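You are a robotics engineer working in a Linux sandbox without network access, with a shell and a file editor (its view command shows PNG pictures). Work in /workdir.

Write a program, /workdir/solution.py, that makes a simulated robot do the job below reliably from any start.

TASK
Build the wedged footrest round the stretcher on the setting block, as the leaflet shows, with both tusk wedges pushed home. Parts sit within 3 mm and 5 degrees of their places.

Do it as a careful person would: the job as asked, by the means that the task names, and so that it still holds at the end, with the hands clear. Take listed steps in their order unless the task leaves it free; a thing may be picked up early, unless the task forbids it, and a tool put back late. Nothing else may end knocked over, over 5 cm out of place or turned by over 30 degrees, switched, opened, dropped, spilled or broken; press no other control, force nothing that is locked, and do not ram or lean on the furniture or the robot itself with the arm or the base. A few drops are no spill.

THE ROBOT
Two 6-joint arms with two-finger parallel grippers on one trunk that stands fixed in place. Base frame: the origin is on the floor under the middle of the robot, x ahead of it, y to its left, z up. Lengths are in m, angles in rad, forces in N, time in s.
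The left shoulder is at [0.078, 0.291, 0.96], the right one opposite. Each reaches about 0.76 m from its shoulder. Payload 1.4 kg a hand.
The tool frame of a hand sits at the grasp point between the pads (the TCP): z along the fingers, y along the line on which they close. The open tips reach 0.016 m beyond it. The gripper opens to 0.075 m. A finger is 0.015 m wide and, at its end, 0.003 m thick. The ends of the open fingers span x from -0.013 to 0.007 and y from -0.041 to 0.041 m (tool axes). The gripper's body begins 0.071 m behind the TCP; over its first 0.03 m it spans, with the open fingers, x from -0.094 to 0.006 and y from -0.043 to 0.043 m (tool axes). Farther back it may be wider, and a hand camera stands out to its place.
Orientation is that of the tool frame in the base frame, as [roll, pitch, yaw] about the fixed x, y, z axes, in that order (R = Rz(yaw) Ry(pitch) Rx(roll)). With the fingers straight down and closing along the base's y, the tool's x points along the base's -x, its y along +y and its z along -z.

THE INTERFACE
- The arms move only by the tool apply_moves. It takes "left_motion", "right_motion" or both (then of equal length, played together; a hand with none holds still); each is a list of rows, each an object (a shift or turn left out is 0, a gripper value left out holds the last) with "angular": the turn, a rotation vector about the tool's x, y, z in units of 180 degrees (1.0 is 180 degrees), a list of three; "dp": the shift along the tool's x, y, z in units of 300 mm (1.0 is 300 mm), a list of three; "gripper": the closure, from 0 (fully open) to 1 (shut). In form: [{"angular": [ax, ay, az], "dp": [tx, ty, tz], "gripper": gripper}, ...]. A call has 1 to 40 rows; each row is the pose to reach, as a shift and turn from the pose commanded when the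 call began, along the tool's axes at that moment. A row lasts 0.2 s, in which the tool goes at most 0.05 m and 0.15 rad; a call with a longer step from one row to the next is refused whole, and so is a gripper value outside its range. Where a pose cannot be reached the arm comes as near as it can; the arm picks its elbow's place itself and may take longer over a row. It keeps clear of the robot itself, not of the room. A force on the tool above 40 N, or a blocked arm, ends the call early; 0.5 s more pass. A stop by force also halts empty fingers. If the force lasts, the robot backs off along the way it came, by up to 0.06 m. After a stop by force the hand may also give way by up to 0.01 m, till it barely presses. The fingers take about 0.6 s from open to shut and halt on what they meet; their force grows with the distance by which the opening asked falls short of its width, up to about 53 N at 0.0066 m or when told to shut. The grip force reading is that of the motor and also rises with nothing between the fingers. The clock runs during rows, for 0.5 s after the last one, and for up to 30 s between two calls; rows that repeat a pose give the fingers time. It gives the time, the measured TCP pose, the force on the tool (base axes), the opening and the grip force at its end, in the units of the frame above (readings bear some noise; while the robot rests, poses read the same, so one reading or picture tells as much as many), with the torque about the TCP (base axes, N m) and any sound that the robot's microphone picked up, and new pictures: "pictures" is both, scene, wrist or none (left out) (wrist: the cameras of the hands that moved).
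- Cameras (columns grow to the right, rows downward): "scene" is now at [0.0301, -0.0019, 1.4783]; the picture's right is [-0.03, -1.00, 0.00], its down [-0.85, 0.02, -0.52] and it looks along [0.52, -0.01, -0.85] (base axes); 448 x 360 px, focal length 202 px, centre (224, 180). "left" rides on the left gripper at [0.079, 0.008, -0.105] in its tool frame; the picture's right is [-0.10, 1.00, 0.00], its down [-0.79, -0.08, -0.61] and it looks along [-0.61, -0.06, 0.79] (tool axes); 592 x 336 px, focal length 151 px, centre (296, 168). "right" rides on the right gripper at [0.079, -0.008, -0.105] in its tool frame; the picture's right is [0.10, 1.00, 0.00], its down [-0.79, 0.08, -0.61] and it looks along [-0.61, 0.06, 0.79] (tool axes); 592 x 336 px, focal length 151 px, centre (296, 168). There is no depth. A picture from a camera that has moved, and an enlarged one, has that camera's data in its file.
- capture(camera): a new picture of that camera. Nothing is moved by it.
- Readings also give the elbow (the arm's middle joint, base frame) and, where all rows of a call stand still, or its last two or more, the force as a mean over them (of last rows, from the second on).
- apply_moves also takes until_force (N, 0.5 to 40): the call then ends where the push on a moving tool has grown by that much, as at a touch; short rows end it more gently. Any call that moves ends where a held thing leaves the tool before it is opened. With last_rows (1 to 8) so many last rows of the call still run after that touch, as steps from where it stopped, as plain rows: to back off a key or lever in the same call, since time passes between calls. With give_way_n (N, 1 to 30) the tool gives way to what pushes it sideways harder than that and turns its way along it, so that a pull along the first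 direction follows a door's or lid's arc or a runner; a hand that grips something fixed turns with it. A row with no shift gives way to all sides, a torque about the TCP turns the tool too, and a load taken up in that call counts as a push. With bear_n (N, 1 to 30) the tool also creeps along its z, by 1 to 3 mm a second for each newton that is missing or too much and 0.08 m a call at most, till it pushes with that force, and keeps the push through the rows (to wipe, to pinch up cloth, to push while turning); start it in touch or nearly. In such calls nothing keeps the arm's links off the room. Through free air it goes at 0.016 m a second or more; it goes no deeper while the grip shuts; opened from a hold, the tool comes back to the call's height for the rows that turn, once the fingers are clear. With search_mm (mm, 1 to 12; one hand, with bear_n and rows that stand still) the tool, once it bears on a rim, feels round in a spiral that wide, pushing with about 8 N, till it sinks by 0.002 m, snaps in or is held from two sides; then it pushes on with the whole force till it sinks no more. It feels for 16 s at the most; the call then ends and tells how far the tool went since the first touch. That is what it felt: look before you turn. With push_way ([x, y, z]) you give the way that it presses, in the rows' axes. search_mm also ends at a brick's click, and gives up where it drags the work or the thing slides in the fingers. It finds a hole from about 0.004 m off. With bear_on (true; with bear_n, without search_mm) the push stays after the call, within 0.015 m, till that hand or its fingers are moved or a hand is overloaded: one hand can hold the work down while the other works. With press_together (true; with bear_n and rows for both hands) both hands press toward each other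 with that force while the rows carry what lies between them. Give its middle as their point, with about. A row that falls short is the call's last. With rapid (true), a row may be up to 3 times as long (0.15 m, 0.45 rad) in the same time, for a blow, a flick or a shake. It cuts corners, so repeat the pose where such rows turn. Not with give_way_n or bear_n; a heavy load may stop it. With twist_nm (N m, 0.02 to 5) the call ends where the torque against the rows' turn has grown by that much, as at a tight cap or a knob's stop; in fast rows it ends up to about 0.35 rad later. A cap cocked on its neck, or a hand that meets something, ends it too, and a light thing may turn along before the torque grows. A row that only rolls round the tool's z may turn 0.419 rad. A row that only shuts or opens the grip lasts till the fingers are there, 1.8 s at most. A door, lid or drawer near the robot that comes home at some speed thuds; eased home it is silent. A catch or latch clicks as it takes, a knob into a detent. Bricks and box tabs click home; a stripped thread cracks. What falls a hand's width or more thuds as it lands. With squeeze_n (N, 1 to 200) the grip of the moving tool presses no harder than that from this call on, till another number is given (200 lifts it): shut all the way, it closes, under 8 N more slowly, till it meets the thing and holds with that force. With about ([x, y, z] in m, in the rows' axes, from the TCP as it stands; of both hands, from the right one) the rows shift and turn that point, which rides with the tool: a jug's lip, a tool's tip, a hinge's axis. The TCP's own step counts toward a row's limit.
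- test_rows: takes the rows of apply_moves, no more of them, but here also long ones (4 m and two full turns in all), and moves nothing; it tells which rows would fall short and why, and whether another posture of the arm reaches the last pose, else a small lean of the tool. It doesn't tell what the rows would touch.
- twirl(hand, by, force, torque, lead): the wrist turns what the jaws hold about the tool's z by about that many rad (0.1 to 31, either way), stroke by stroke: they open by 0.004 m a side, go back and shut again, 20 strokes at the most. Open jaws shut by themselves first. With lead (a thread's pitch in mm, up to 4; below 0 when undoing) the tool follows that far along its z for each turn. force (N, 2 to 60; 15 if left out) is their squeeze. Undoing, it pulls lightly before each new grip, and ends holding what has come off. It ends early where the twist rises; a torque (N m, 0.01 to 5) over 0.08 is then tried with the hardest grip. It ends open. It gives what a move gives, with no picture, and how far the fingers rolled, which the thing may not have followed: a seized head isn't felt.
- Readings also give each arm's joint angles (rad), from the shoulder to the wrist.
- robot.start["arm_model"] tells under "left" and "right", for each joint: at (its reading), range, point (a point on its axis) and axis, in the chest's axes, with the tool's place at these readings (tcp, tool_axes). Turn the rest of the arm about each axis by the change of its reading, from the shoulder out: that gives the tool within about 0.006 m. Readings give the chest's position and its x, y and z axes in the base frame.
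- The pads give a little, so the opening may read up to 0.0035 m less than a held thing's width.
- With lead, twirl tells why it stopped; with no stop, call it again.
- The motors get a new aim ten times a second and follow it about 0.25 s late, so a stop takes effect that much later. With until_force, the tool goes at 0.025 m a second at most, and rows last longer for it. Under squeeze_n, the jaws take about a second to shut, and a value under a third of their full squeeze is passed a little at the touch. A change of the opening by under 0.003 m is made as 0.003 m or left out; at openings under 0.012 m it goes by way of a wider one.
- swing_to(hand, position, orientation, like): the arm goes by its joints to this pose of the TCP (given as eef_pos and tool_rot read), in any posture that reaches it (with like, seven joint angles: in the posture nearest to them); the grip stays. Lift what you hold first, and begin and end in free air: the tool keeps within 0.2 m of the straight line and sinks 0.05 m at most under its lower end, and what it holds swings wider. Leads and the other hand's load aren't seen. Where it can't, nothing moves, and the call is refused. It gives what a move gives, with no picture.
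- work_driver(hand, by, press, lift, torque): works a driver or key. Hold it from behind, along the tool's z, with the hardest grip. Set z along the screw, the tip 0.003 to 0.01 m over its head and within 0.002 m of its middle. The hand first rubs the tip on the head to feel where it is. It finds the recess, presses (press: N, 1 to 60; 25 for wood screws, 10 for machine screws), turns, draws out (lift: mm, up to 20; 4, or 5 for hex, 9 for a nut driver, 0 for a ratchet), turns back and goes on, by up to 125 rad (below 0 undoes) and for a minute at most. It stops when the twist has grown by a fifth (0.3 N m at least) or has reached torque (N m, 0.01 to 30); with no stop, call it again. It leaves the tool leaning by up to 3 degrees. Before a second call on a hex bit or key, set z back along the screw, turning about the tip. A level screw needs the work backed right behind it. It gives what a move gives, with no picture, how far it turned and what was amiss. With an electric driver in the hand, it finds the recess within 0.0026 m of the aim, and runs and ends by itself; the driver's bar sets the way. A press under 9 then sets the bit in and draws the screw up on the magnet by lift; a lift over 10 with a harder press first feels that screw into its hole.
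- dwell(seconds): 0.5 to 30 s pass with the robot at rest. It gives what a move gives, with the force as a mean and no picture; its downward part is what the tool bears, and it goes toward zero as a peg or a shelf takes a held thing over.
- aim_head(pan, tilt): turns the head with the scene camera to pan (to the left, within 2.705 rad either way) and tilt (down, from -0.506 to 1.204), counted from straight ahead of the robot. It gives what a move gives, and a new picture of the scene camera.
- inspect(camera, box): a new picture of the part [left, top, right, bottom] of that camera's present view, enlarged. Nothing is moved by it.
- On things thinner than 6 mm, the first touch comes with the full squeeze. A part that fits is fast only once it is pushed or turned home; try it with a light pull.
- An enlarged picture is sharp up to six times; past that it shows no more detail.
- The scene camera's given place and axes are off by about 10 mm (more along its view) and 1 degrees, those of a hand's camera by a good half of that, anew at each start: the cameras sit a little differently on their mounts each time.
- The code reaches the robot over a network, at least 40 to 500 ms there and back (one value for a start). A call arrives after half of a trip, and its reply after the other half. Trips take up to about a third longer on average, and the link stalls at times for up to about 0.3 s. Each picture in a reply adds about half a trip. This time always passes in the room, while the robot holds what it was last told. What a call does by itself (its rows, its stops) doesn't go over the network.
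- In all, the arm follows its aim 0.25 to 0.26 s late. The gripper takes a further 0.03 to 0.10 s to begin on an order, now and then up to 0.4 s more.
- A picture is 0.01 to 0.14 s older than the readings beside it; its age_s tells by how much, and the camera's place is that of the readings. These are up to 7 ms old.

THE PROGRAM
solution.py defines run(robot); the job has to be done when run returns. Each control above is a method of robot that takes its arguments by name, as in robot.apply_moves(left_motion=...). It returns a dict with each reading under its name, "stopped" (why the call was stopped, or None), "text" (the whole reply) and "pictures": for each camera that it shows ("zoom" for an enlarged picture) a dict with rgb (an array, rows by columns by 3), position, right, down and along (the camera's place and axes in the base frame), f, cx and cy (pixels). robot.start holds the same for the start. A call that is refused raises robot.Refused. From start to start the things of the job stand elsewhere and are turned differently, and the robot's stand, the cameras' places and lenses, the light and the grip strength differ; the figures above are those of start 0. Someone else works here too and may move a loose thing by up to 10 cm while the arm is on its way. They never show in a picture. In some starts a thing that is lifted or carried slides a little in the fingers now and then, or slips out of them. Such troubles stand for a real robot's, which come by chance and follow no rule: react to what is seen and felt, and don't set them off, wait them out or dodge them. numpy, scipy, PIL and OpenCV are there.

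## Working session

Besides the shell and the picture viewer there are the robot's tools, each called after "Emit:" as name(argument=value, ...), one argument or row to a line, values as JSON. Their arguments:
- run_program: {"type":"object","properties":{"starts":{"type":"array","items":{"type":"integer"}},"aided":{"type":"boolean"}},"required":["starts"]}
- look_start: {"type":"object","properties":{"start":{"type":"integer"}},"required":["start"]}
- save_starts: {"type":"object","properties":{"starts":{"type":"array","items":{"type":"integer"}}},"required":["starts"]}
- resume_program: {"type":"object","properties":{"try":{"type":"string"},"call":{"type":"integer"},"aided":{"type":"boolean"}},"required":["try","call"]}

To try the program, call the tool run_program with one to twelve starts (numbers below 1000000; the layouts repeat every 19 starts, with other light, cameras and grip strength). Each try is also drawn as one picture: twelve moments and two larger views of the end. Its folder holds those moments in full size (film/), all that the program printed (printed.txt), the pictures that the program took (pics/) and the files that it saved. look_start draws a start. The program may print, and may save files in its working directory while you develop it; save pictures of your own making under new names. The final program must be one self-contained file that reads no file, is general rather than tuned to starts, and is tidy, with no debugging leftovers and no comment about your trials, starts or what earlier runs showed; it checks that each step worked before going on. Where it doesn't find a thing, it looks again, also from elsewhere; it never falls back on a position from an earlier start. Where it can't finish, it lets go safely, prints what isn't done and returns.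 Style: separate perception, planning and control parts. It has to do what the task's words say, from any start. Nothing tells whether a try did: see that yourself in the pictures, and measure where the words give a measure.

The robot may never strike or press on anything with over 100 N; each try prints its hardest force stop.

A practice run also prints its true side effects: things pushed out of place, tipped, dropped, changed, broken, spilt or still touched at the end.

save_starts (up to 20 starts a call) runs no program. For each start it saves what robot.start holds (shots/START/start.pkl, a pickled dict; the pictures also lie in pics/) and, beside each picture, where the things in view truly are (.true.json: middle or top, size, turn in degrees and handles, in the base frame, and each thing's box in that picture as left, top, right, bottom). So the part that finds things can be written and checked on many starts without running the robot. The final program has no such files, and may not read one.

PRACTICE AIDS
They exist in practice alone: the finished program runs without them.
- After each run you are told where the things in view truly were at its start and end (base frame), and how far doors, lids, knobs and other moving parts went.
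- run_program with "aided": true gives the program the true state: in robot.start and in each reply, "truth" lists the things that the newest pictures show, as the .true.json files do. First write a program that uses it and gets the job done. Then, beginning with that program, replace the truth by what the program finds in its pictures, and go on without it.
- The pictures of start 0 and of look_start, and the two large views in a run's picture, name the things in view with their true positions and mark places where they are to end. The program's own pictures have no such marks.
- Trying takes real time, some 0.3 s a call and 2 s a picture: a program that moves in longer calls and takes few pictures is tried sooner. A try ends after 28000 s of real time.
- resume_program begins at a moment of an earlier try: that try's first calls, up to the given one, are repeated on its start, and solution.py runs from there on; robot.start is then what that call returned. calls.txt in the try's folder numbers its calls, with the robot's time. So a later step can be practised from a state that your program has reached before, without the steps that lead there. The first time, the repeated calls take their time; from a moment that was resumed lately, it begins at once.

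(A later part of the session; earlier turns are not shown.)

```bash
cd /workdir; cat src/d_fit.py src/e_survey.py
```

```text
# ======================================================================================
# Perception: fitting shapes to the edges in pictures
# ======================================================================================

class Frame:
    """A pose that may ride on another frame and may carry a shape."""

    def __init__(self, local, shape=None, parent=None, name=""):
        self.local, self.shape, self.parent, self.name = np.array(local, float), shape, parent, name

    @property
    def world(self):
        return self.local if self.parent is None else self.parent.world @ self.local

    def attach(self, parent):
        """Ride on another frame from now on, staying where it is."""
        world = self.world
        self.parent, self.local = parent, world if parent is None else inverse(parent.world) @ world

    @contextlib.contextmanager
    def imagined(self, local, parent):
        kept, self.local, self.parent = (self.local, self.parent), local, parent
        yield
        self.local, self.parent = kept

    def rides_on(self, other):
        return self is other or (self.parent is not None and self.parent.rides_on(other))


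class Part(Frame):
    def __init__(self, kind, local, parent=None):
        super().__init__(local, kind.shape, parent, kind.name)
        self.kind = kind


def spread(shift, turn, axes=np.eye(3), about=(0, 0, 0)):
    """A frame's uncertainty, as columns of steps: mm along and degrees about the given axes."""
    shifts, turns = axes * np.broadcast_to(shift, 3) * MM, axes * np.broadcast_to(turn, 3) * DEG
    columns = np.block([[shifts, np.cross(about, turns.T).T], [np.zeros((3, 3)), turns]])
    return columns[:, np.abs(columns).sum(axis=0) > 0]


def hidden_by(thing, eye, points, margin=-0.4 * MM):
    """Which of the points the thing's solids hide from the eye."""
    back = inverse(thing.world)
    eye, points = apply(back, eye), apply(back, points)
    hidden = np.zeros(len(points), bool)
    low, high = np.minimum(points.min(axis=0), eye), np.maximum(points.max(axis=0), eye)
    if np.any((low > thing.shape.high + 2 * MM) | (high < thing.shape.low - 2 * MM)):
        return hidden
    for planes in thing.shape.solids:
        at_eye = planes[:, :3] @ eye + planes[:, 3] - margin
        slope = points @ planes[:, :3].T + planes[:, 3] - margin - at_eye
        crossing = -at_eye / np.where(np.abs(slope) < 1e-12, 1e-12, slope)
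        enters = np.where(slope < 0, crossing, 0).max(axis=1)
        leaves = np.where(slope >= 0, crossing, 1).min(axis=1)
        hidden |= np.maximum(enters, 0) < np.minimum(leaves, 1)
    return hidden


def gaps(points, things, far=40 * MM):
    """About how far each point is from the nearest of the things, up to far."""
    flat = points.reshape(-1, 3)
    result = np.full(len(flat), far)
    low, high = flat.min(axis=0) - far, flat.max(axis=0) + far
    for thing in things:
        world = thing.world
        corners = apply(world, thing.shape.box_corners())
        if np.any((corners.min(axis=0) > high) | (corners.max(axis=0) < low)):
            continue
        local = apply(inverse(world), flat)
        near = np.flatnonzero(np.all((local > thing.shape.low - far) & (local < thing.shape.high + far), axis=1))
        for planes in thing.shape.solids if len(near) else ():
            result[near] = np.minimum(result[near], (local[near] @ planes[:, :3].T + planes[:, 3]).max(axis=1))
    return result.reshape(points.shape[:-1])


def camera_pose(picture):
    return pose(picture["position"], squared(np.array([picture["right"], picture["down"], picture["along"]]).T))


class View:
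    """A picture with the frame of the camera that took it."""

    BINS, FINEST = 8, 0.25 * MM

    def __init__(self, picture, camera, screens=()):
        self.rgb = np.ascontiguousarray(picture["rgb"][..., :3], np.uint8)
        self.focal, self.centre = picture["f"], np.array([picture["cx"], picture["cy"]]) - 0.5
        self.camera, self.screens = camera, list(screens)
        self.size = np.array(self.rgb.shape[1::-1])
        self.tone = cv2.GaussianBlur(np.log(self.rgb.astype(np.float32) + 25), (0, 0), 0.7)
        self.edge_maps = {}

    def project(self, points):
        seen = apply(inverse(self.camera.world), points)
        depth = seen[..., 2]
        return self.centre + self.focal * seen[..., :2] / np.maximum(depth, 1e-3)[..., None], depth

    def coarseness(self, depth):
        """How many pixels count as one: close by, they are finer than the shapes are known."""
        return np.maximum(1, self.focal * self.FINEST / np.maximum(depth, 0.01))

    def contains(self, pixels, depth, border=3):
        return (depth > 0.02) & np.all((pixels > border) & (pixels < self.size - 1 - border), axis=-1)

    def sample(self, image, pixels):
        pixels = np.asarray(pixels, np.float32)
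        return cv2.remap(image, pixels[..., 0], pixels[..., 1], cv2.INTER_LINEAR, borderMode=cv2.BORDER_REPLICATE)

    def edge_map(self, reach):
        """For each direction, how near each pixel lies to a sharp edge that runs that way."""
        if reach not in self.edge_maps:
            along_u, along_v = (cv2.Sobel(self.tone, -1, *order, scale=1 / 8) for order in ((1, 0), (0, 1)))
            uu, vv, uv = (along_u ** 2).sum(2), (along_v ** 2).sum(2), (along_u * along_v).sum(2)
            strength = np.sqrt(uu + vv)
            strength = strength ** 2 / (strength ** 2 + 0.06 ** 2)
            norm = np.hypot(uu - vv, 2 * uv) + 1e-9
            maps = []
            for angle in np.arange(self.BINS) * 2 * np.pi / self.BINS:
                match = (np.cos(angle) * (uu - vv) + np.sin(angle) * 2 * uv) / norm
                sharp = (strength * np.maximum(match, 0) ** 4).astype(np.float32)
                wide = cv2.dilate(sharp, np.ones((2 * (reach // 2) + 1,) * 2, np.uint8))
                maps.append(cv2.GaussianBlur(wide, (0, 0), max(0.6, reach / 2)))
            self.edge_maps[reach] = np.array(maps)
        return self.edge_maps[reach]

    def edges_of(self, thing, others, pitch):
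        """The thing's edge points that show here, about pitch pixels apart, as rows of Shape.samples."""
        world, eye = thing.world, self.camera.world[:3, 3]
        samples = thing.shape.samples
        sight = unit(apply(inverse(world), eye) - samples[:, :3])
        facing = np.c_[(sight * samples[:, 6:9]).sum(1), (sight * samples[:, 9:12]).sum(1)]
        shown = np.where(samples[:, 12] == OUTLINE_ONLY, facing.prod(axis=1) < 0, facing.max(axis=1) > 0.06)
        shown &= (samples[:, 12] != RIM) | (facing[:, 0] > 0.15)
        samples = samples[shown]
        points = apply(world, samples[:, :3])
        pixels, depth = self.project(points)
        ahead, _ = self.project(points + samples[:, 3:6] @ world[:3, :3].T * Shape.SPACING)
        length = np.linalg.norm(ahead - pixels, axis=1) * self.contains(pixels, depth)
        length *= np.where(samples[:, 12] == RIM, 2, 1) / self.coarseness(depth)
        count = np.floor(np.cumsum(length) / pitch)
        chosen = np.diff(count, prepend=0) > 0
        samples, points = samples[chosen], points[chosen]
        for other in [*others, *self.screens]:
            if len(points) and other.shape is not None:
                margin = 1.0 * MM if other in self.screens and other is not thing else -0.4 * MM
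                clear = ~hidden_by(other, eye, points, margin)
                samples, points = samples[clear], points[clear]
        return samples


class Edges:
    """Some edge points of one thing in one view, and the picture's edges found near them."""

    def __init__(self, view, thing, samples):
        self.view, self.thing, self.samples = view, thing, samples
        self.locate()

    def locate(self):
        world = self.thing.world
        self.points = apply(world, self.samples[:, :3])
        self.pixels, self.depth = self.view.project(self.points)
        camera = self.view.camera.world[:3, :3]
        ratio = (self.pixels - self.view.centre) / self.view.focal
        scale = self.view.focal / np.maximum(self.depth, 0.01)
        self.gain = (camera.T[None, :2] - ratio[:, :, None] * camera[:, 2]) * scale[:, None, None]
        along = unit(np.einsum("nij,nj->ni", self.gain, self.samples[:, 3:6] @ world[:3, :3].T))
        self.across = np.c_[-along[:, 1], along[:, 0]]

    def jacobian(self, unknowns):
        """How the pixels move with each unknown."""
        blocks = []
        for frame, columns in unknowns.items():
            sign = int(self.thing.rides_on(frame)) - int(self.view.camera.rides_on(frame))
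            if not sign:
                blocks.append(np.zeros((len(self.points), 2, columns.shape[1])))
                continue
            axes = np.eye(3) if frame.parent is None else frame.parent.world[:3, :3]
            lever = np.cross((self.points - frame.world[:3, 3])[:, None], self.gain)
            blocks.append(sign * (self.gain @ axes @ columns[:3] + lever @ axes @ columns[3:]))
        return np.concatenate(blocks, axis=2)

    def scores(self, unknowns, steps, reach, thinning):
        """How near the points come to edges of their own direction, after each of the steps."""
        gain = self.jacobian(unknowns)[::thinning].astype(np.float32)
        pixels = self.pixels[::thinning, :, None] + gain @ steps.T.astype(np.float32) + 0.5
        u, v = (np.clip(pixels[:, axis], 0, self.view.size[axis] - 1).astype(int) for axis in (0, 1))
        angle = np.arctan2(self.across[::thinning, 1], self.across[::thinning, 0])
        bins = np.round(angle / np.pi * View.BINS).astype(int) % View.BINS
        return self.view.edge_map(reach)[bins[:, None], v, u]

    def search(self, reach, count=3):
        """Find the strongest steps in tone across each edge point, within reach pixels."""
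        offsets, coarse = np.arange(-reach - 2, reach + 3), self.view.coarseness(self.depth)[:, None]
        line = self.pixels[:, None] + offsets[:, None] * (coarse * self.across)[:, None]
        along = (coarse * np.c_[self.across[:, 1], -self.across[:, 0]])[:, None]
        tone = sum(self.view.sample(self.view.tone, line + side * along) for side in (-1.5, 0, 1.5)) / 3
        slope = (tone[:, 2:] - tone[:, :-2]) / 2
        strength = np.linalg.norm(slope, axis=2)
        inward = np.einsum("nij,nj->ni", self.gain, self.samples[:, 9:12] @ self.thing.world[:3, :3].T)
        darker = slope.sum(axis=2) * np.sign((inward * self.across).sum(axis=1))[:, None] < 0
        strength *= np.where((self.samples[:, 12:] == RIM) & ~darker, 0.3, 1)
        before, middle, after = strength[:, :-2], strength[:, 1:-1], strength[:, 2:]
        peaks = np.where((middle >= before) & (middle > after), middle, 0)
        best = np.argsort(-peaks, axis=1)[:, :count]
        pick = lambda table: np.take_along_axis(table, best, axis=1)
        fine = 0.5 * (pick(after) - pick(before)) / np.maximum(2 * pick(middle) - pick(before) - pick(after), 1e-6)
        self.normal = self.across / coarse
        self.found = best - reach + np.clip(fine, -0.5, 0.5) + (self.pixels * self.normal).sum(axis=1)[:, None]
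        self.trust = pick(peaks) ** 2 / (pick(peaks) ** 2 + 0.04 ** 2)

    def misses(self, width):
        """For each point: how far off the matching edge lies, and the weight of that match."""
        offsets = self.found - (self.pixels * self.normal).sum(axis=1)[:, None]
        weights = self.trust * np.exp(-0.5 * (offsets / width) ** 2)
        total = weights.sum(axis=1)
        return (weights * offsets).sum(axis=1) / (total + 1e-9), total / (total + 0.25)


class Fit:
    """Moves the unknown frames, each within its spread, until the things' edges lie on the pictures' edges."""

    PIXEL_NOISE = 1.5
    REACHES = (32, 24, 16, 12, 9, 6, 4, 3, 2)

    def __init__(self, views, things, unknowns, others=(), pitch=6):
        self.views, self.things, self.unknowns, self.pitch = views, list(things), unknowns, pitch
        self.others = self.things + [other for other in others if other not in self.things]
        self.starts = {frame: frame.local.copy() for frame in unknowns}
        self.state = np.zeros(sum(columns.shape[1] for columns in unknowns.values()))
        self.covariance = np.eye(len(self.state))
        self.edges = []

    def part_of(self, frame):
        first = 0
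        for other, columns in self.unknowns.items():
            if other is frame:
                return slice(first, first + columns.shape[1])
            first += columns.shape[1]

    def set(self, state):
        self.state = state
        for frame, columns in self.unknowns.items():
            frame.local = stepped(self.starts[frame], columns @ state[self.part_of(frame)])

    def undo(self):
        self.set(np.zeros_like(self.state))

    def gather(self, pitch, things):
        pairs = ((view, thing, view.edges_of(thing, self.others, pitch)) for view in self.views for thing in things)
        self.edges = [Edges(*pair) for pair in pairs if len(pair[2])]
        return bool(self.edges)

    def explore(self, frames, count=1500):
        """A wide search for these frames: draw many poses, keep those that meet most edges, and narrow down."""
        random, indices = np.random.default_rng(0), np.arange(len(self.state))
        active = np.concatenate([indices[self.part_of(frame)] for frame in frames])
        unknowns = {frame: self.unknowns[frame] for frame in frames}
        things = [thing for thing in self.things if any(thing.rides_on(frame) != view.camera.rides_on(frame)
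                                                        for frame in frames for view in self.views)]
        if not self.gather(self.pitch * 1.5, things):
            return self
        wander = np.median(np.concatenate([np.linalg.norm(edges.jacobian(unknowns), axis=(1, 2))
                                           for edges in self.edges]))
        scatter = 1.2 * np.eye(len(active))
        for reach in (reach for reach in self.REACHES if reach < 1.3 * wander):
            thinning = max(1, sum(len(edges.samples) for edges in self.edges) // 350)
            steps = random.standard_normal((count, len(active))) @ scatter.T
            steps[0] = 0
            scores = np.vstack([edges.scores(unknowns, steps, reach, thinning) for edges in self.edges])
            score = scores.mean(axis=0) - 0.004 * ((self.state[active] + steps) ** 2).sum(axis=1)
            best = steps[np.argsort(-score)[:count // 50]]
            scatter = np.linalg.cholesky(1.5 * np.atleast_2d(np.cov(best.T)) + 0.02 * scatter @ scatter.T)
            self.set(self.state + np.eye(len(indices))[:, active] @ best[:3].mean(axis=0))
            if not self.gather(self.pitch * 1.5, things):
                break
        return self

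    def refine(self, reaches=(8, 4, 3)):
        for reach in reaches:
            if not self.gather(self.pitch, self.things):
                break
            for edges in self.edges:
                edges.search(reach)
            for width in np.geomspace(reach / 2, max(0.9, reach / 5), 4):
                normal, pull = np.eye(len(self.state)), -self.state
                for edges in self.edges:
                    gain = np.einsum("ni,nik->nk", edges.normal, edges.jacobian(self.unknowns))
                    offsets, weights = edges.misses(width)
                    weighted = gain.T * weights / max(self.PIXEL_NOISE, width) ** 2
                    normal, pull = normal + weighted @ gain, pull + weighted @ offsets
                self.covariance = np.linalg.inv(normal)
                self.set(self.state + self.covariance @ pull)
                for edges in self.edges:
                    edges.locate()
        return self

    def support(self, thing=None):
        """The share of edge points that lie on a picture's edge, and how many points there are.

        The few edges across a long thing count for more than the many along it.
        """
        chosen = [edges for edges in self.edges if thing in (None, edges.thing)]
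        if not chosen:
            return 0.0, 0
        met = np.concatenate([edges.misses(1.2)[1] for edges in chosen]) > 0.45
        ways = np.concatenate([np.abs(edges.samples[:, 3:6]).argmax(axis=1) for edges in chosen])
        return float(np.average(met, weights=np.bincount(ways)[ways] ** -0.6)), len(met)

    def doubt(self, frame):
        """The standard deviations of the frame's shift (m) and turn (rad) that are left."""
        columns, part = self.unknowns[frame], self.part_of(frame)
        return np.sqrt(np.diag(columns @ self.covariance[part, part] @ columns.T))


# ======================================================================================
# Perception: a map of the table from the scene camera
# ======================================================================================

class TableMap:
    """The table as from straight above, put together from a whole view and enlarged tiles of it."""

    CELL = 3 * MM
    XS, YS = np.arange(0.09, 0.9, CELL), np.arange(-0.8, 0.75, CELL)

    def __init__(self, whole, tiles):
        self.whole, self.tiles = whole, tiles
        self.layers, self.gains, self.bare = {}, [1.0], None
        for tile in tiles:
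            (first, _), (second, inside) = (self.project(view, TABLE) for view in (whole, tile))
            self.gains.append(np.median(first[inside] / second[inside], axis=0))
        self.table_colour, self.plain = self.find_table()
        self.top = cv2.fillConvexPoly(np.zeros_like(self.plain), cv2.convexHull(cv2.findNonZero(self.plain)), 1) > 0

    def points(self, height):
        return np.stack(np.broadcast_arrays(self.XS[:, None], self.YS, height), axis=-1)

    def cells(self, points):
        """Column and row in the map."""
        return (np.asarray(points)[..., 1::-1] - (self.YS[0], self.XS[0])) / self.CELL

    def project(self, view, height):
        pixels, depth = view.project(self.points(height))
        return view.sample(view.rgb, pixels).astype(np.float32) + 5, view.contains(pixels, depth, 0)

    def colours(self, height):
        if height not in self.layers:
            self.layers[height] = np.zeros((len(self.XS), len(self.YS), 3), np.float32)
            for view, gain in zip([self.whole, *self.tiles], self.gains):
                colours, inside = self.project(view, height)
                self.layers[height][inside] = (colours * gain)[inside]
        return self.layers[height]

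    def find_table(self):
        """The table's colour, which changes smoothly with the light, and the cells in which it shows."""
        tone = np.log(cv2.GaussianBlur(self.colours(TABLE), (0, 0), 1) + 1)
        x, y, _ = np.moveaxis(self.points(TABLE), -1, 0)
        terms = np.stack([x ** 0, x, y], axis=-1)
        middle = (np.abs(x - 0.5) < 0.17) & (np.abs(y) < 0.45) & (tone.min(axis=2) > 1)
        plain = middle & (tone.sum(axis=2) < np.percentile(tone.sum(axis=2)[middle], 60))
        for _ in range(3):
            smooth = terms @ np.linalg.lstsq(terms[plain][::7], tone[plain][::7], rcond=None)[0]
            off = tone - smooth
            alike = (np.abs(off.mean(axis=2) + 0.05) < 0.25) & (np.abs(off[..., 0] - off[..., 2]) < 0.12)
            alike = cv2.morphologyEx(alike.astype(np.uint8), cv2.MORPH_OPEN, np.ones((5, 5)))
            labels = cv2.connectedComponents(alike, connectivity=4)[1]
            plain = np.isin(labels, labels[middle & (labels > 0)])
        return np.exp(smooth), plain.astype(np.uint8)

    def wood(self, height):
        """From 0 to 1: how much each cell looks like wood, which is paler than the table or, in shade, yellower."""
        off = np.log((self.colours(height) + 1) / self.table_colour)
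        return np.clip(np.maximum((off.mean(axis=2) - 0.17) / 0.15, (off @ (0.5, 0.5, -1) - 0.07) / 0.1), 0, 1)

    def covered(self, things, height):
        """The cells in which these things show."""
        mask, eye = np.zeros((len(self.XS), len(self.YS)), np.uint8), self.whole.camera.world[:3, 3]
        for thing in things:
            sights = apply(thing.world, thing.shape.skin) - eye
            points = eye + sights * ((height - eye[2]) / np.minimum(sights[:, 2:], -0.05))
            cv2.fillConvexPoly(mask, cv2.convexHull(np.round(self.cells(points)).astype(np.int32)), 1)
        return mask > 0

    def mark_bare(self, parts):
        """For each cell, how far it is from where the table isn't seen to be bare. The parts don't count."""
        free = self.plain | cv2.dilate(self.covered(parts, TABLE).astype(np.uint8), np.ones((11, 11)))
        free = cv2.morphologyEx(free, cv2.MORPH_CLOSE, np.ones((5, 5))) * self.top
        self.bare = cv2.distanceTransform(np.pad(free[1:-1, 1:-1], 1), cv2.DIST_L2, 3) * self.CELL

    def candidates(self, kind, rest, known, count):
        """The likeliest poses for a part that lies as in the rest pose: pale inside its outline and dark round it."""
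        corners = apply(rest, kind.shape.box_corners())
        half, (low, high) = corners[:, :2].max(axis=0), (corners[:, 2].min(), corners[:, 2].max())
        heights = (low + 0.2 * (high - low), high)
        layers = [np.where(self.covered(known, height), 0.5, self.wood(height)) for height in heights]
        footprint = np.where(self.top, np.minimum(*layers), 0.3).astype(np.float32)
        span = np.arange(-int(np.hypot(*half) / self.CELL) - 5, int(np.hypot(*half) / self.CELL) + 6) * self.CELL
        yaws = np.linspace(0, np.pi, int(np.pi * half.max() / (5 * MM)), endpoint=False)
        best, best_yaw = np.full(footprint.shape, -1.0), np.zeros(footprint.shape)
        for yaw in yaws:
            local = np.stack(np.broadcast_arrays(span[:, None], span), axis=-1) @ rotation(yaw * Z)[:2, :2]
            beyond = np.abs(local) - half
            inside, band = beyond.max(axis=2) < 0, np.abs(beyond.max(axis=2) - 7 * MM) < 4 * MM
            ends = band & (beyond[..., np.argmin(half)] < 3 * MM)
            kernel = inside / inside.sum() - 0.75 * band / band.sum() - 0.25 * ends / ends.sum()
            score = cv2.filter2D(footprint, -1, kernel.astype(np.float32))
            best, best_yaw = np.maximum(best, score), np.where(score > best, yaw, best_yaw)
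        found = []
        while len(found) < count and best.max() > 0.2:
            row, column = np.unravel_index(np.argmax(best), best.shape)
            found.append(upright((self.XS[row], self.YS[column], 0), best_yaw[row, column]) @ rest)
            reach = (int(0.3 * half.max() / self.CELL), 5)
            cv2.ellipse(best, (int(column), int(row)), reach[::1 if half[0] > half[1] else -1],
                        90 - best_yaw[row, column] / DEG, 0, 360, -1, -1)
        return found

    def find_leaflets(self):
        """The leaflets, as wedges that rise backward from the near edges of the large white patches."""
        ratio = self.colours(TABLE) / self.table_colour
        white = ((ratio[..., 2] > 1.45) & (ratio[..., 2] > 1.17 * ratio[..., 0])).astype(np.uint8)
        white = cv2.morphologyEx(white, cv2.MORPH_OPEN, np.ones((2, 2)))
        white = cv2.morphologyEx(white * (self.XS[:, None] > 0.4), cv2.MORPH_CLOSE, np.ones((7, 7)))
        found = []
        for outline in cv2.findContours(white, cv2.RETR_EXTERNAL, cv2.CHAIN_APPROX_SIMPLE)[0]:
            if cv2.contourArea(outline) * self.CELL ** 2 > 0.015:
                hull = cv2.approxPolyDP(cv2.convexHull(outline), 3, True)[:, 0, ::-1] * self.CELL + (self.XS[0], self.YS[0])
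                edges = [(start, end) for start, end in zip(hull, np.roll(hull, 1, axis=0)) if abs(unit(end - start)[1]) > 0.7]
                start, end = max(edges, key=lambda edge: abs(edge[1][1] - edge[0][1]) - (edge[0][0] + edge[1][0]))
                half = np.linalg.norm(end - start) / 2 / MM + 20
                profile = ((0, 0), (95, 275), (200, 275), (200, 0))
                shape = Shape(grain=100).add_solid([(x, y, z) for x, z in profile for y in (-half, half)])
                yaw = wrapped(np.arctan2(*(end - start)[::-1]) - np.pi / 2, np.pi)
                found.append(Frame(upright((*(start + end) / 2, TABLE), yaw), shape, name="leaflet"))
        return found


def find_parts(table, missing, everything):
    """Look on the map for the missing parts, the clearest first: each find helps to tell the rest apart.

    What rides on a part is looked for along with it. Returns the parts that are still missing.
    """
    missing = list(missing)
    for count, width, least in ((6, 1, 0.9), (10, 1.5, 0.88), (20, 2, 0.85), (36, 2, 0.8)):
        known = [thing for thing in everything if not any(thing.rides_on(part) for part in missing)]
        trials = []
        for part in {part.kind: part for part in missing}.values():
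            group = [thing for thing in everything if thing.rides_on(part)]
            loose = spread((5 * width, 5 * width, 3), (0.5, 0.5, width * 0.35 / np.ptp(part.shape.skin)))
            for place in table.candidates(part.kind, pose(part.kind.lies_at * Z), known, count):
                for half_turns in range(1 + (len(group) > 1)):
                    part.local = turned_about(place, place[:3, 3], half_turns * np.pi * Z)
                    fit = Fit(table.tiles, group, {part: loose}, known).explore([part], 600).refine((5, 3))
                    share, points = fit.support()
                    trials.append((share * min(1, points / 60), part.kind, part.local))
        for share, kind, place in sorted(trials, key=lambda trial: -trial[0]):
            part = next((part for part in missing if part.kind is kind), None)
            if part and share > least and gaps(apply(place, kind.shape.skin), known).min() > -4 * MM:
                sight = place[:3, 3] - table.whole.camera.world[:3, 3]
                part.local = upright(place[:3, 3] + sight * (kind.lies_at - place[2, 3]) / sight[2], yaw_of(place))
                missing.remove(part)
                known += [thing for thing in everything if thing.rides_on(part)]
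    return missing
```

```bash
cd /workdir; cat src/k_kin.py src/l_arm.py
```

```text
# ======================================================================================
# Control: the arms' kinematics
# ======================================================================================

def axis_turns(axis, angles):
    """Turns about the x, y or z axis (0, 1, 2), as 4 by 4 poses, for an array of angles."""
    angles = np.asarray(angles, float)
    first, second = (axis + 1) % 3, (axis + 2) % 3
    result = np.tile(np.eye(4), angles.shape + (1, 1))
    result[..., first, first] = result[..., second, second] = np.cos(angles)
    result[..., second, first], result[..., first, second] = np.sin(angles), -np.sin(angles)
    return result


class Chain:
    """One arm: it swings about the vertical, bends three times in that plane, then leans and rolls the hand."""

    AXES = (2, 1, 1, 1, 0, 2)
    READINGS = [0, 1, 3, 4, 5, 6]

    def __init__(self, start, side):
        model = start["arm_model"][side]
        points, axes = (np.array(model[key])[self.READINGS] for key in ("point", "axis"))
        tool = pose(model["tcp"], squared(np.array(model["tool_axes"]).T))
        wrist = points[5] + axes[5] * ((points[4] - points[5]) @ axes[5])
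        foot = np.r_[points[0, :2], points[1, 2]]
        chest = pose(start["chest position"], squared(np.array(start["chest axes"]).T))
        self.base = chest @ pose(foot)
        lengths = np.linalg.norm(np.diff([foot, *points[1:4], wrist], axis=0), axis=1)
        self.links = [pose(lengths[0] * X), *(pose(length * Z) for length in lengths[1:]), np.eye(4),
                      pose(-apply(inverse(tool), wrist))]
        self.lengths = lengths
        self.ranges = np.tile([-np.inf, np.inf], (6, 1))
        self.start_tool = chest @ tool
        angles, _ = self.solve(self.start_tool)
        own_axes = self.joint_axes(angles)[1] @ chest[:3, :3]
        self.signs = np.sign((own_axes * axes).sum(axis=1))
        self.zeros = angles - self.signs * np.array(model["at"])[self.READINGS]
        self.ranges = np.sort(self.zeros[:, None] + self.signs[:, None] * np.array(model["range"])[self.READINGS])

    def frames(self, angles):
        """The frames at the six joints and of the tool, for one set of angles or an array of them."""
        angles, frame, result = np.asarray(angles, float), self.base, []
        for joint, (axis, link) in enumerate(zip(self.AXES, self.links)):
            result.append(frame @ axis_turns(axis, angles[..., joint]))
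            frame = result[-1] @ link
        return np.stack(result + [frame], axis=-3)

    def tool(self, angles):
        return self.frames(angles)[..., 6, :, :]

    def joint_axes(self, angles):
        frames = self.frames(angles)
        axes = np.stack([frames[..., joint, :3, axis] for joint, axis in enumerate(self.AXES)], axis=-2)
        return frames[..., :6, :3, 3], axes, frames[..., 6, :, :]

    def jacobian(self, angles):
        points, axes, tool = self.joint_axes(angles)
        return np.vstack([np.cross(axes, tool[:3, 3] - points).T, axes.T])

    def room(self, angles):
        """How far (rad) the angles are from the nearest limit or from a straight elbow."""
        limits = np.minimum(angles - self.ranges[:, 0], self.ranges[:, 1] - angles).min(axis=-1)
        return np.minimum(limits, angles[..., 2] / 2)

    def solve(self, tools):
        """The angles for these tool poses, and their room; below 0 is out of reach."""
        hand = inverse(self.base) @ tools @ inverse(self.links[5])
        wrist, along = hand[..., :3, 3], hand[..., :3, 2]
        offset, upper, fore, last = self.lengths
        swing = np.arctan2(wrist[..., 1], wrist[..., 0])
        outward = along[..., 0] * np.cos(swing) + along[..., 1] * np.sin(swing)
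        sideways = along[..., 1] * np.cos(swing) - along[..., 0] * np.sin(swing)
        pitch = np.arctan2(outward, along[..., 2]) % (2 * np.pi)
        out = np.hypot(wrist[..., 0], wrist[..., 1]) - offset - last * np.sin(pitch)
        up = wrist[..., 2] - last * np.cos(pitch)
        cosine = (out ** 2 + up ** 2 - upper ** 2 - fore ** 2) / (2 * upper * fore)
        elbow = np.arccos(np.clip(cosine, -1, 1))
        shoulder = np.arctan2(out, up) - np.arctan2(fore * np.sin(elbow), upper + fore * np.cos(elbow))
        lean = -np.arcsin(np.clip(sideways, -1, 1))
        rest = np.swapaxes(axis_turns(2, swing) @ axis_turns(1, pitch) @ axis_turns(0, lean), -1, -2) @ hand
        roll = np.arctan2(rest[..., 1, 0], rest[..., 0, 0])
        angles = np.stack([swing, shoulder, elbow, pitch - shoulder - elbow, lean, roll], axis=-1)
        return angles, np.where(cosine > 1, 1 - cosine, self.room(angles))

    def from_reading(self, reading):
        return self.zeros + self.signs * np.array(reading)[self.READINGS]


# ======================================================================================
# Control: the soft arms
# ======================================================================================

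FULL_OPENING = 75 * MM
POINTING_DOWN = np.diag([-1.0, 1.0, -1.0])
FREE, LEVEL, HELD = np.ones(6), np.array([1, 1, 0, 1, 1, 1]), np.zeros(6)


def hand_turn(yaw, tilt):
    """Fingers down and closing across the yaw; a positive tilt lowers the camera's side of the hand."""
    return rotation(yaw * Z) @ rotation(-tilt * Y) @ POINTING_DOWN


class Trouble(Exception):
    """A step did not go as planned."""


class Arm:
    """An arm's readings, its command, and where its hand truly is.

    The readings are off in a way that the pictures reveal bit by bit. The state that describes it holds
    six joint offsets, a shift and a lean of the arm's foot, and a shift and a turn of the tool.
    """

    STATE_MEAN = np.r_[np.zeros(6), 7 * MM, 0, -2 * MM, np.zeros(8)]
    STATE_SPREAD = np.r_[np.array([1.0, 1.2, 1.2, 2.0, 1.6, 3.5]) * DEG, np.array([12, 11, 4]) * MM,
                         np.array([0.3, 0.5]) * DEG, np.array([1.5, 1.0, 2.0]) * MM, np.full(3, 0.4 * DEG)]
    SAG = np.array([0, 1.1, 0.5, 3.3, 7.5, 0]) * DEG
    STIFFNESS = np.array([80, 80, 80, 14, 12, 12])
    SHAKE = np.array([9, 16, -13, 14, 12, 10]) * 1e-3
    HAND_MIDDLE = np.array([-0.035, 0, -0.09, 1])

    def __init__(self, start, side):
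        self.side, self.sign = side, 1 if side == "left" else -1
        self.chain = Chain(start, side)
        self.state, self.covariance = self.STATE_MEAN.copy(), np.diag(self.STATE_SPREAD ** 2)
        self.given_mount = inverse(self.chain.start_tool) @ camera_pose(start["pictures"][side])
        self.hand = Frame(np.eye(4), PALM)
        self.camera = Frame(self.given_mount, CAMERA, self.hand)
        self.fingers = {sign: Frame(np.eye(4), shape, self.hand) for sign, shape in FINGERS.items()}
        self.links = [Frame(np.eye(4), shape) for shape in (UPPER_ARM, FOREARM, WRIST)]
        self.rest, self.rest_place, self.lag = np.zeros(6), np.zeros(3), np.zeros(6)
        self.held, self.origin = None, None
        self.read(start)
        self.command, self.anchored = self.reading, False

    def read(self, reply):
        turn = Rotation.from_euler("xyz", reply[self.side + "_tool_rot"]).as_matrix()
        self.opening = reply[self.side + "_grip_width"]
        self.force = np.array(reply[self.side + "_wrist_force"])
        self.sense(pose(reply[self.side + "_eef_pos"], turn))

    def sense(self, reading):
        self.reading, self.angles = reading, self.chain.solve(reading)[0]
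        frames = self.frames(self.angles)
        if np.linalg.norm(frames[6, :3, 3] - self.rest_place) > 0.08:
            self.rest = np.zeros(6)
        self.hand.local = stepped(frames[6], self.rest)
        for link, frame in zip(self.links, frames[1:]):
            link.local = frame
        for sign, finger in self.fingers.items():
            finger.local = pose(sign * self.opening / 2 * Y)

    def grip_parts(self):
        return [self.hand, *self.fingers.values()]

    def all_parts(self):
        return [*self.grip_parts(), self.camera, *self.links]

    def sag(self, angles):
        points, axes, tool = self.chain.joint_axes(angles)
        return -self.SAG * np.cross(axes, (tool @ self.HAND_MIDDLE)[..., None, :3] - points)[..., 2]

    def errors(self, state):
        """What the state does to the arm's foot and to its tool."""
        foot = turned_about(np.eye(4), self.chain.base[:3, 3], np.r_[state[9:11], 0])
        return shifted(foot, state[6:9]), stepped(np.eye(4), state[11:])

    def frames(self, angles, state=None):
        """Where the joints and the tool truly are when the angles are read so."""
        state = self.state if state is None else state
        foot, tool = self.errors(state)
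        frames = foot @ self.chain.frames(angles + state[:6] + self.sag(angles))
        frames[..., 6, :, :] = frames[..., 6, :, :] @ tool
        return frames

    def angles_for(self, tools):
        """The angles to be read when the tool truly is at these poses, and their room."""
        foot, tool = self.errors(self.state)
        true_angles, room = self.chain.solve(inverse(foot) @ tools @ inverse(tool))
        angles = true_angles - self.state[:6]
        for _ in range(2):
            angles = true_angles - self.state[:6] - self.sag(angles)
        return angles, np.minimum(self.chain.room(angles), np.where(room < 0, room, 1))

    def expect(self, slack):
        """Put the hand where the state says; returns its spread and how that ties in with the state."""
        self.hand.local, self.rest = self.frames(self.angles)[6], np.zeros(6)
        gain = np.array([difference(self.frames(self.angles, self.state + 1e-4 * way)[6], self.hand.local)
                         for way in np.eye(len(self.state))]).T / 1e-4
        play = slack * spread(0.7, 0.16, about=-0.08 * self.hand.local[:3, 2])
        columns = np.linalg.cholesky(gain @ self.covariance @ gain.T + play @ play.T)
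        return columns, np.linalg.solve(columns, gain @ self.covariance).T

    def learn(self, fit, ties):
        """Take over what a fit found out about the hand's place."""
        part, seen = fit.part_of(self.hand), self.hand.local
        if ties is not None:
            self.state = self.state + ties @ fit.state[part]
            self.covariance = self.covariance - ties @ (np.eye(6) - fit.covariance[part, part]) @ ties.T
            self.covariance += np.diag((0.015 * self.STATE_SPREAD) ** 2)
        self.rest, self.rest_place = difference(seen, self.frames(self.angles)[6]), seen[:3, 3]

    def aim(self, tool, force=np.zeros(3)):
        """The command that brings the tool truly to this pose, while what it holds pushes with the force."""
        angles, room = self.angles_for(stepped(tool, -self.rest))
        if room < 0:
            raise Trouble(f"the {self.side} arm does not reach that far")
        lever = tool[:3, :3] @ (self.held.local[:3, 3] if self.held else 16 * MM * Z)
        force = force + (self.held.kind.weight * Z if self.held else 0)
        angles = angles + self.chain.jacobian(angles).T @ np.r_[force, np.cross(lever, force)] / self.STIFFNESS
        return self.within_reach(stepped(self.chain.tool(angles), self.lag))

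    def within_reach(self, command):
        angles = self.chain.solve(command)[0]
        low, high = self.chain.ranges.T
        return self.chain.tool(np.clip(angles, np.maximum(low + 0.02, [-9, -9, 0.1, -9, -9, -9]), high - 0.02))

    def miss(self, tool):
        """How far sideways the fingertips, or the lower corners of what they hold, are from their aim."""
        points = apply(self.held.local, self.held.shape.box_corners()[::2]) if self.held else np.array([16 * MM * Z])
        return np.linalg.norm((apply(tool, points) - apply(self.hand.world, points))[:, :2], axis=1).max()


class Rig:
    """The link to the robot. Poses handed to it are true ones unless they are called commands."""

    ROWS, FADE = 40, 5

    def __init__(self, robot):
        self.robot = robot
        self.arms = [Arm(robot.start, side) for side in ("left", "right")]

    def other(self, arm):
        return self.arms[arm is self.arms[0]]

    def call(self, name, **arguments):
        try:
            reply = getattr(self.robot, name)(**arguments)
        except self.robot.Refused as refusal:
            raise Trouble(f"{name} was refused: {refusal}") from refusal
        if "left_eef_pos" in reply:
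            for arm in self.arms:
                arm.read(reply)
        return reply

    def anchor(self, arm):
        """Make the command known exactly, by giving it once as a whole pose."""
        arm.command = arm.within_reach(arm.command)
        like = np.zeros(7)
        like[Chain.READINGS] = (arm.chain.solve(arm.command)[0] - arm.chain.zeros) * arm.chain.signs
        self.call("swing_to", hand=arm.side, position=arm.command[:3, 3].tolist(), like=like.tolist(),
                  orientation=Rotation.from_matrix(arm.command[:3, :3]).as_euler("xyz").tolist())
        arm.anchored = True

    def play(self, commands, opening=None, **options):
        """Run the arms through their lists of commands, one to a row."""
        count = max(map(len, commands.values()))
        for first in range(0, count, self.ROWS):
            motions = {}
            for arm, way in commands.items():
                way = (list(way) + [way[-1]] * count)[first:min(first + self.ROWS, count)]
                steps = inverse(arm.command) @ np.array(way)
                motions[arm.side + "_motion"] = [
                    {"dp": (step[:3, 3] / 0.3).tolist(), "angular": (rotation_vector(step[:3, :3]) / np.pi).tolist(),
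                     **({} if opening is None else {"gripper": float(np.clip(1 - opening / FULL_OPENING, 0, 1))})}
                    for step in steps]
            reply = self.call("apply_moves", **motions, **options)
            short = "out of reach" in reply["text"]
            for arm, way in commands.items():
                arm.command = way[min(first + self.ROWS, len(way)) - 1]
                if reply["stopped"] or short:
                    arm.command, arm.anchored = arm.reading, False
            if reply["stopped"] or short:
                raise Trouble(reply["stopped"] or "the arm fell short of its aim")

    def set_opening(self, arms, opening):
        self.play({arm: [arm.command] * 2 for arm in arms}, opening)

    def glide(self, commands, stride, shake=0.0):
        """Straight to the commands, by stride (m) a row at most.

        A shake of the joints, which dies away at the end, keeps their friction from bending the way.
        """
        steps = [difference(command, arm.command) for arm, command in commands.items()]
        count = int(max(max(np.linalg.norm(step[:3]) / stride, np.linalg.norm(step[3:]) / min(0.1, 6 * stride))
                        for step in steps)) + 1
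        sizes = np.r_[np.ones(count), np.linspace(1, 0.3, self.FADE), 0] if shake else np.zeros(count + 1)
        offsets = np.outer(shake * sizes * (-1) ** np.arange(len(sizes)), Arm.SHAKE)
        ways = {arm: between(arm.command, command, count) + [command] * (len(sizes) - count)
                for arm, command in commands.items()}
        self.play({arm: arm.chain.tool(arm.chain.solve(np.array(way))[0] + offsets) for arm, way in ways.items()})

    def move(self, tools, stride=8 * MM, free=FREE, forces=None, shake=0.0):
        """Straight to the tool poses. Along the free axes, what an arm falls short is made up for next time."""
        self.glide({arm: arm.aim(tool, *([forces[arm]] if forces else [])) for arm, tool in tools.items()}, stride, shake)
        limit = np.r_[np.full(3, 15 * MM), np.full(3, 3 * DEG)]
        for arm, tool in tools.items():
            arm.lag = np.clip(arm.lag + 0.6 * free * difference(tool, arm.hand.world), -limit, limit)

    def travel(self, routes, opening=None):
        """Through lists of joint angles, starting and ending gently."""
        commands = {}
        for arm, route in routes.items():
            if not arm.anchored:
                self.anchor(arm)
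            corners = [arm.chain.solve(arm.command)[0], *route]
            fine = np.vstack([np.linspace(start, end, 30) for start, end in zip(corners, corners[1:])])
            tools = arm.chain.tool(fine)
            steps = np.array([difference(end, start) for start, end in zip(tools, tools[1:])])
            pace = np.maximum(np.linalg.norm(steps[:, :3], axis=1) / 0.044, np.linalg.norm(steps[:, 3:], axis=1) / 0.135)
            rows = np.r_[0, np.cumsum(pace + 1e-6)] * (1.0 if arm.held is None else 1.4)
            count = int(rows[-1]) + 3
            speeds = np.minimum(np.minimum(np.arange(count), np.arange(count)[::-1]) + 1, 3)
            marks = np.cumsum(speeds) / speeds.sum() * rows[-1]
            commands[arm] = list(arm.chain.tool(np.array([np.interp(marks, rows, joint) for joint in fine.T]).T))
            arm.lag = np.zeros(6)
        self.play(commands, opening)
```

```bash
cd /workdir; cat src/m_eyes.py
```

```text
# ======================================================================================
# Perception: looking at the bench
# ======================================================================================

def corners_of(*things):
    return np.vstack([apply(thing.world, thing.shape.box_corners()) for thing in things])


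class Bench:
    """The things on the table, as far as they are known. Fitted parts ride on the stretcher."""

    def __init__(self):
        self.stretcher, self.holder = Part(STRETCHER, np.eye(4)), Part(HOLDER, np.eye(4))
        self.parts = [self.stretcher, self.holder, *(Part(kind, np.eye(4)) for kind in (LEG, RAIL, TREAD) * 2),
                      *(Part(PEG, place, self.holder) for place in IN_HOLDER[PEG]),
                      *(Part(WEDGE, place, self.holder) for place in IN_HOLDER[WEDGE][:2])]
        self.block, self.leaflets, self.table, self.holder_home = Frame(np.eye(4), BLOCK), [], None, None

    def loose(self, kind):
        return [part for part in self.parts if part.kind is kind and not part.rides_on(self.stretcher)]

    def fitted(self, kind):
        return [part for part in self.parts if part.kind is kind and part.parent is self.stretcher]

    def with_riders(self, base):
        return [part for part in self.parts if part.rides_on(base)]

    def things(self):
        return [*self.parts, self.block, *self.leaflets]

    def misfit(self, part, place):
        """How far the part is off a place given in the stretcher's axes: the distance and the angle."""
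        local = inverse(self.stretcher.world) @ part.world
        steps = np.array([difference(local @ symmetry, place) for symmetry in part.kind.symmetries])
        if part.kind is PEG:
            return np.linalg.norm(steps[0, :3]), np.arccos(min(1, abs(local[2, 2])))
        return np.linalg.norm(steps[0, :3]), np.linalg.norm(steps[:, 3:], axis=1).min()

    def occupant(self, seat):
        """The part that is in this seat, well or badly, or None."""
        place = place_of(*seat)
        return next((part for part in self.parts if part.kind is seat[0]
                     and np.all(np.abs(apply(inverse(self.stretcher.world @ place), part.world[:3, 3]))
                                < np.array([52 if part.kind is LEG else 15, 12, 35]) * MM)), None)

    def height_in(self, seat):
        """How far the part in this seat stands over its place."""
        return self.stray_of(seat, place_of(*seat)[:3, 3])[2]

    def is_done(self, seat):
        part = self.occupant(seat)
        if part is None or part.parent is not self.stretcher:
            return False
        sunk = min(self.height_in(seat), 0) if part.kind is WEDGE else 0
        distance, angle = self.misfit(part, shifted(place_of(*seat), sunk * Z))
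        return distance < 2.5 * MM and angle < 5 * DEG

    def open_seats(self, kind=None):
        return [seat for seat in SEATS if kind in (None, seat[0]) and not self.is_done(seat)]

    def stray_of(self, seat, point):
        """How far a point of the part in this seat is from where it belongs, in the stretcher's axes."""
        place, part = place_of(*seat), self.occupant(seat)
        if part is None:
            raise Trouble(f"a {seat[0].name} has left its place")
        local = inverse(self.stretcher.world) @ part.world
        local = max(local @ part.kind.symmetries, key=lambda local: np.trace(inverse(place) @ local))
        return apply(local @ inverse(place), point) - point

    def entry(self, seat, height):
        """The step from a part's place to where it best meets the parts that take it, as these really stand."""
        kind, end, side = seat
        if kind is WEDGE:
            gap = end * self.stray_of((LEG, end, 0), np.array([end * 110, 0, 10]) * MM)[0]
            return np.r_[end * (gap + 4.2 * MM * np.clip(height / kind.gates[0], 0, 1)) / 2, np.zeros(5)]
        ends = [end] if end else SIGNS
        across, up = {PEG: (35, 61), RAIL: (52.5, 61), TREAD: (35, 79)}[kind]
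        strays = np.array([self.stray_of((PEG, at, side) if kind is TREAD else (LEG, at, 0),
                                         np.array([at * 100, side * across, up]) * MM) for at in ends])
        return np.r_[strays[:, :2].mean(axis=0), 0, 0, 0, (strays[0, 1] - strays[-1, 1]) / 0.2]


class Eyes:
    """Takes pictures and corrects, by them, where the hands and the parts are thought to be."""

    SURE = 0.8

    def __init__(self, rig, bench):
        self.rig, self.bench = rig, bench
        self.samples = dict(rig.robot.start["pictures"])
        self.head = Frame(camera_pose(self.samples["scene"]))

    def enlarge(self, name, centre, zoom):
        """A picture of the named camera, enlarged round a pixel of its whole view."""
        whole = np.array(self.samples[name]["rgb"].shape[1::-1])
        size = np.round(whole / np.clip(zoom, 1, 6))
        corner = np.round(np.clip(np.array(centre) - size / 2, 0, whole - size))
        box = [int(value) for value in (*corner, *(corner + size))]
        return self.rig.call("inspect", camera=name, box=box)["pictures"]["zoom"]

    def view_of(self, arm, points, border=12):
        """A view that holds the points, through the arm's camera or, with no arm, the scene camera."""
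        name, camera = ("scene", self.head) if arm is None else (arm.side, arm.camera)
        whole = View(self.samples[name], camera)
        pixels = np.clip(whole.project(points)[0], 0, whole.size)
        zoom = (whole.size / (np.ptp(pixels, axis=0) + 2 * border)).min()
        picture = self.enlarge(name, (pixels.min(axis=0) + pixels.max(axis=0)) / 2, zoom)
        screens = [frame for other in self.rig.arms
                   for frame in (other.grip_parts() if other is arm else other.all_parts())]
        return View(picture, camera, screens)

    def calibrate(self, arm):
        """Find how the hand's camera sits, from the open fingers."""
        view = View(self.enlarge(arm.side, (296, 200), 2), arm.camera)
        Fit([view], arm.fingers.values(), {arm.camera: spread(6, 0.6)}).explore([arm.camera]).refine()

    def aim_head(self):
        self.samples["scene"] = self.rig.call("aim_head", pan=0.0, tilt=1.05)["pictures"]["scene"]
        self.head.local = camera_pose(self.samples["scene"])

    def map_table(self, arm=None):
        """A map of the table through the scene camera or, of its own half, through an arm's camera."""
        columns = (-2, -1, 0, 1) if arm is None else (arm.sign - 1, arm.sign)
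        tiles = [self.view_of(arm, np.array(list(itertools.product(xs, 0.33 * np.array([y, y + 1]), (TABLE, 0.8)))), 3)
                 for xs in ((0.15, 0.46), (0.46, 0.8)) for y in columns]
        return TableMap(self.view_of(arm, np.zeros((1, 3)), 1000), tiles)

    def level_head(self, table):
        """All parts lie flat on the table, which tells the scene camera's true height and tilt."""
        unknowns = {part: spread((15, 15, 0), (0, 0, 1.5)) for part in self.bench.parts if part.parent is None}
        for _ in range(3):
            Fit(table.tiles, self.bench.parts, {**unknowns, self.head: spread((4, 4, 12), (1, 1, 0.4))}).refine((6, 4, 3))
            self.review(table, unknowns)

    def review(self, table, parts):
        """Seek each part, with its riders, near its place on the map; returns those that don't show there."""
        missing = []
        for part in parts:
            fit = Fit(table.tiles, self.bench.with_riders(part), {part: self.spread_of(part, 3)}, self.bench.things())
            share, points = fit.explore([part], 600).refine((5, 3)).support()
            if share < self.SURE and points > 8:
                fit.undo()
                missing.append(part)
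        return missing

    def along_block(self, parts):
        """Where the parts are along the block, by the scene camera alone, which has not moved since the start."""
        block = self.bench.block.world
        things = [thing for part in parts for thing in self.bench.with_riders(part)]
        unknowns = {part: spread((3, 1.5, 0.5), 0.4, (part.local @ inverse(part.world) @ block)[:3, :3]) for part in parts}
        fit = Fit([self.view_of(None, corners_of(*things), 4)], things, unknowns, self.bench.things())
        for part in parts:
            fit.explore([part])
        fit.refine()
        places = np.array([apply(inverse(block), part.world[:3, 3])[0] for part in parts])
        self.last = fit
        fit.undo()
        return places

    def spread_of(self, part, loose=1.0):
        """How far the part may be from where it is thought to be."""
        if part.kind is STRETCHER:
            return spread((1.5 * loose, loose ** 0.5, 0), (0, 0, 0.5 * loose ** 0.5), part.world[:3, :3])
        if part.parent is None:
            return loose * spread((1.5, 1.5, 0), (0, 0, 0.7 * (part.kind is not PEG)))
        if isinstance(part.parent, Part):
            turns = (1.5, 1.5, 0) if part.kind is PEG else 1.5 if part.kind is WEDGE else 0.4
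            return np.hstack([spread(0.6 * np.array([loose ** 0.5, loose ** 0.5, loose]), 0), spread(0, turns) * loose ** 0.7])
        shifts, turns = (0.8 * loose, 0.3, 0.8 * loose), (0.6, 1.0 * loose, 0.4 * (part.kind is not PEG))
        return spread(shifts, turns, about=-part.local[:3, 3])

    def look(self, arm, focus, close=(), doubts=None, slack=1.0, scene=False):
        """Look through the arm's camera at the focus points, and closer at each set of close points.

        doubts tells for some parts how many times looser than usual their places are. If they don't show
        there, they are sought farther off. Returns those of them that are not found, and other parts on the
        table that are plainly gone.
        """
        doubts = {**({arm.held: 1} if arm.held else {}), **(doubts or {})}
        columns, ties = arm.expect(slack)
        unsure = np.linalg.norm(columns[:3]) > 4 * MM
        views = [self.view_of(arm, focus, 300 if unsure else 25)] + [self.view_of(None, focus, 6) for _ in range(scene)]
        parts = [part for part in self.bench.parts
                 if part in doubts or any(len(view.edges_of(part, [], 20)) > 2 for view in views)]
        fixed = {arm.hand: columns, **({self.head: spread(2, 0.1)} if scene else {})}
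        fit = self.match(views, fixed, parts, doubts)
        if close:
            views += [self.view_of(arm, points) for points in close]
            fit.refine()
        for widening, enough in ((1.6, 0.95), (3, 0.92), (8, 0.87), (20, self.SURE)):
            weak = [part for part in doubts if fit.support(part)[0] < enough]
            if not weak:
                break
            state = fit.state
            fit.undo()
            wider = self.match(views, fixed, parts, {**doubts, **{part: widening * doubts[part] for part in weak}})
            if sum(wider.support(part)[0] - fit.support(part)[0] for part in doubts) > 0.04:
                fit = wider
            else:
                fit.set(state)
        if scene:
            self.head.local = fit.starts[self.head]
        arm.learn(fit, ties if slack <= 1 and fit.support()[0] > self.SURE - 0.1 else None)
        self.last = fit
        supports = {part: fit.support(part) for part in parts}
        return [part for part, (share, points) in supports.items()
                if (share < self.SURE - 0.1 if part in doubts else part.parent is None and share < 0.45 and points > 40)]

    def match(self, views, cameras, parts, doubts):
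        """Fit the cameras' carriers and the parts to the views."""
        unknowns = {**cameras, **{part: self.spread_of(part, doubts.get(part, 1)) for part in parts}}
        fit = Fit(views, parts, unknowns, self.bench.things())
        fit.explore(list(cameras)[:1] + [part for part in doubts if part.parent is None and doubts[part] < 5])
        for part in doubts:
            if doubts[part] > 1 and (part.parent is not None or doubts[part] >= 5):
                fit.explore([part])
        return fit.refine()
```

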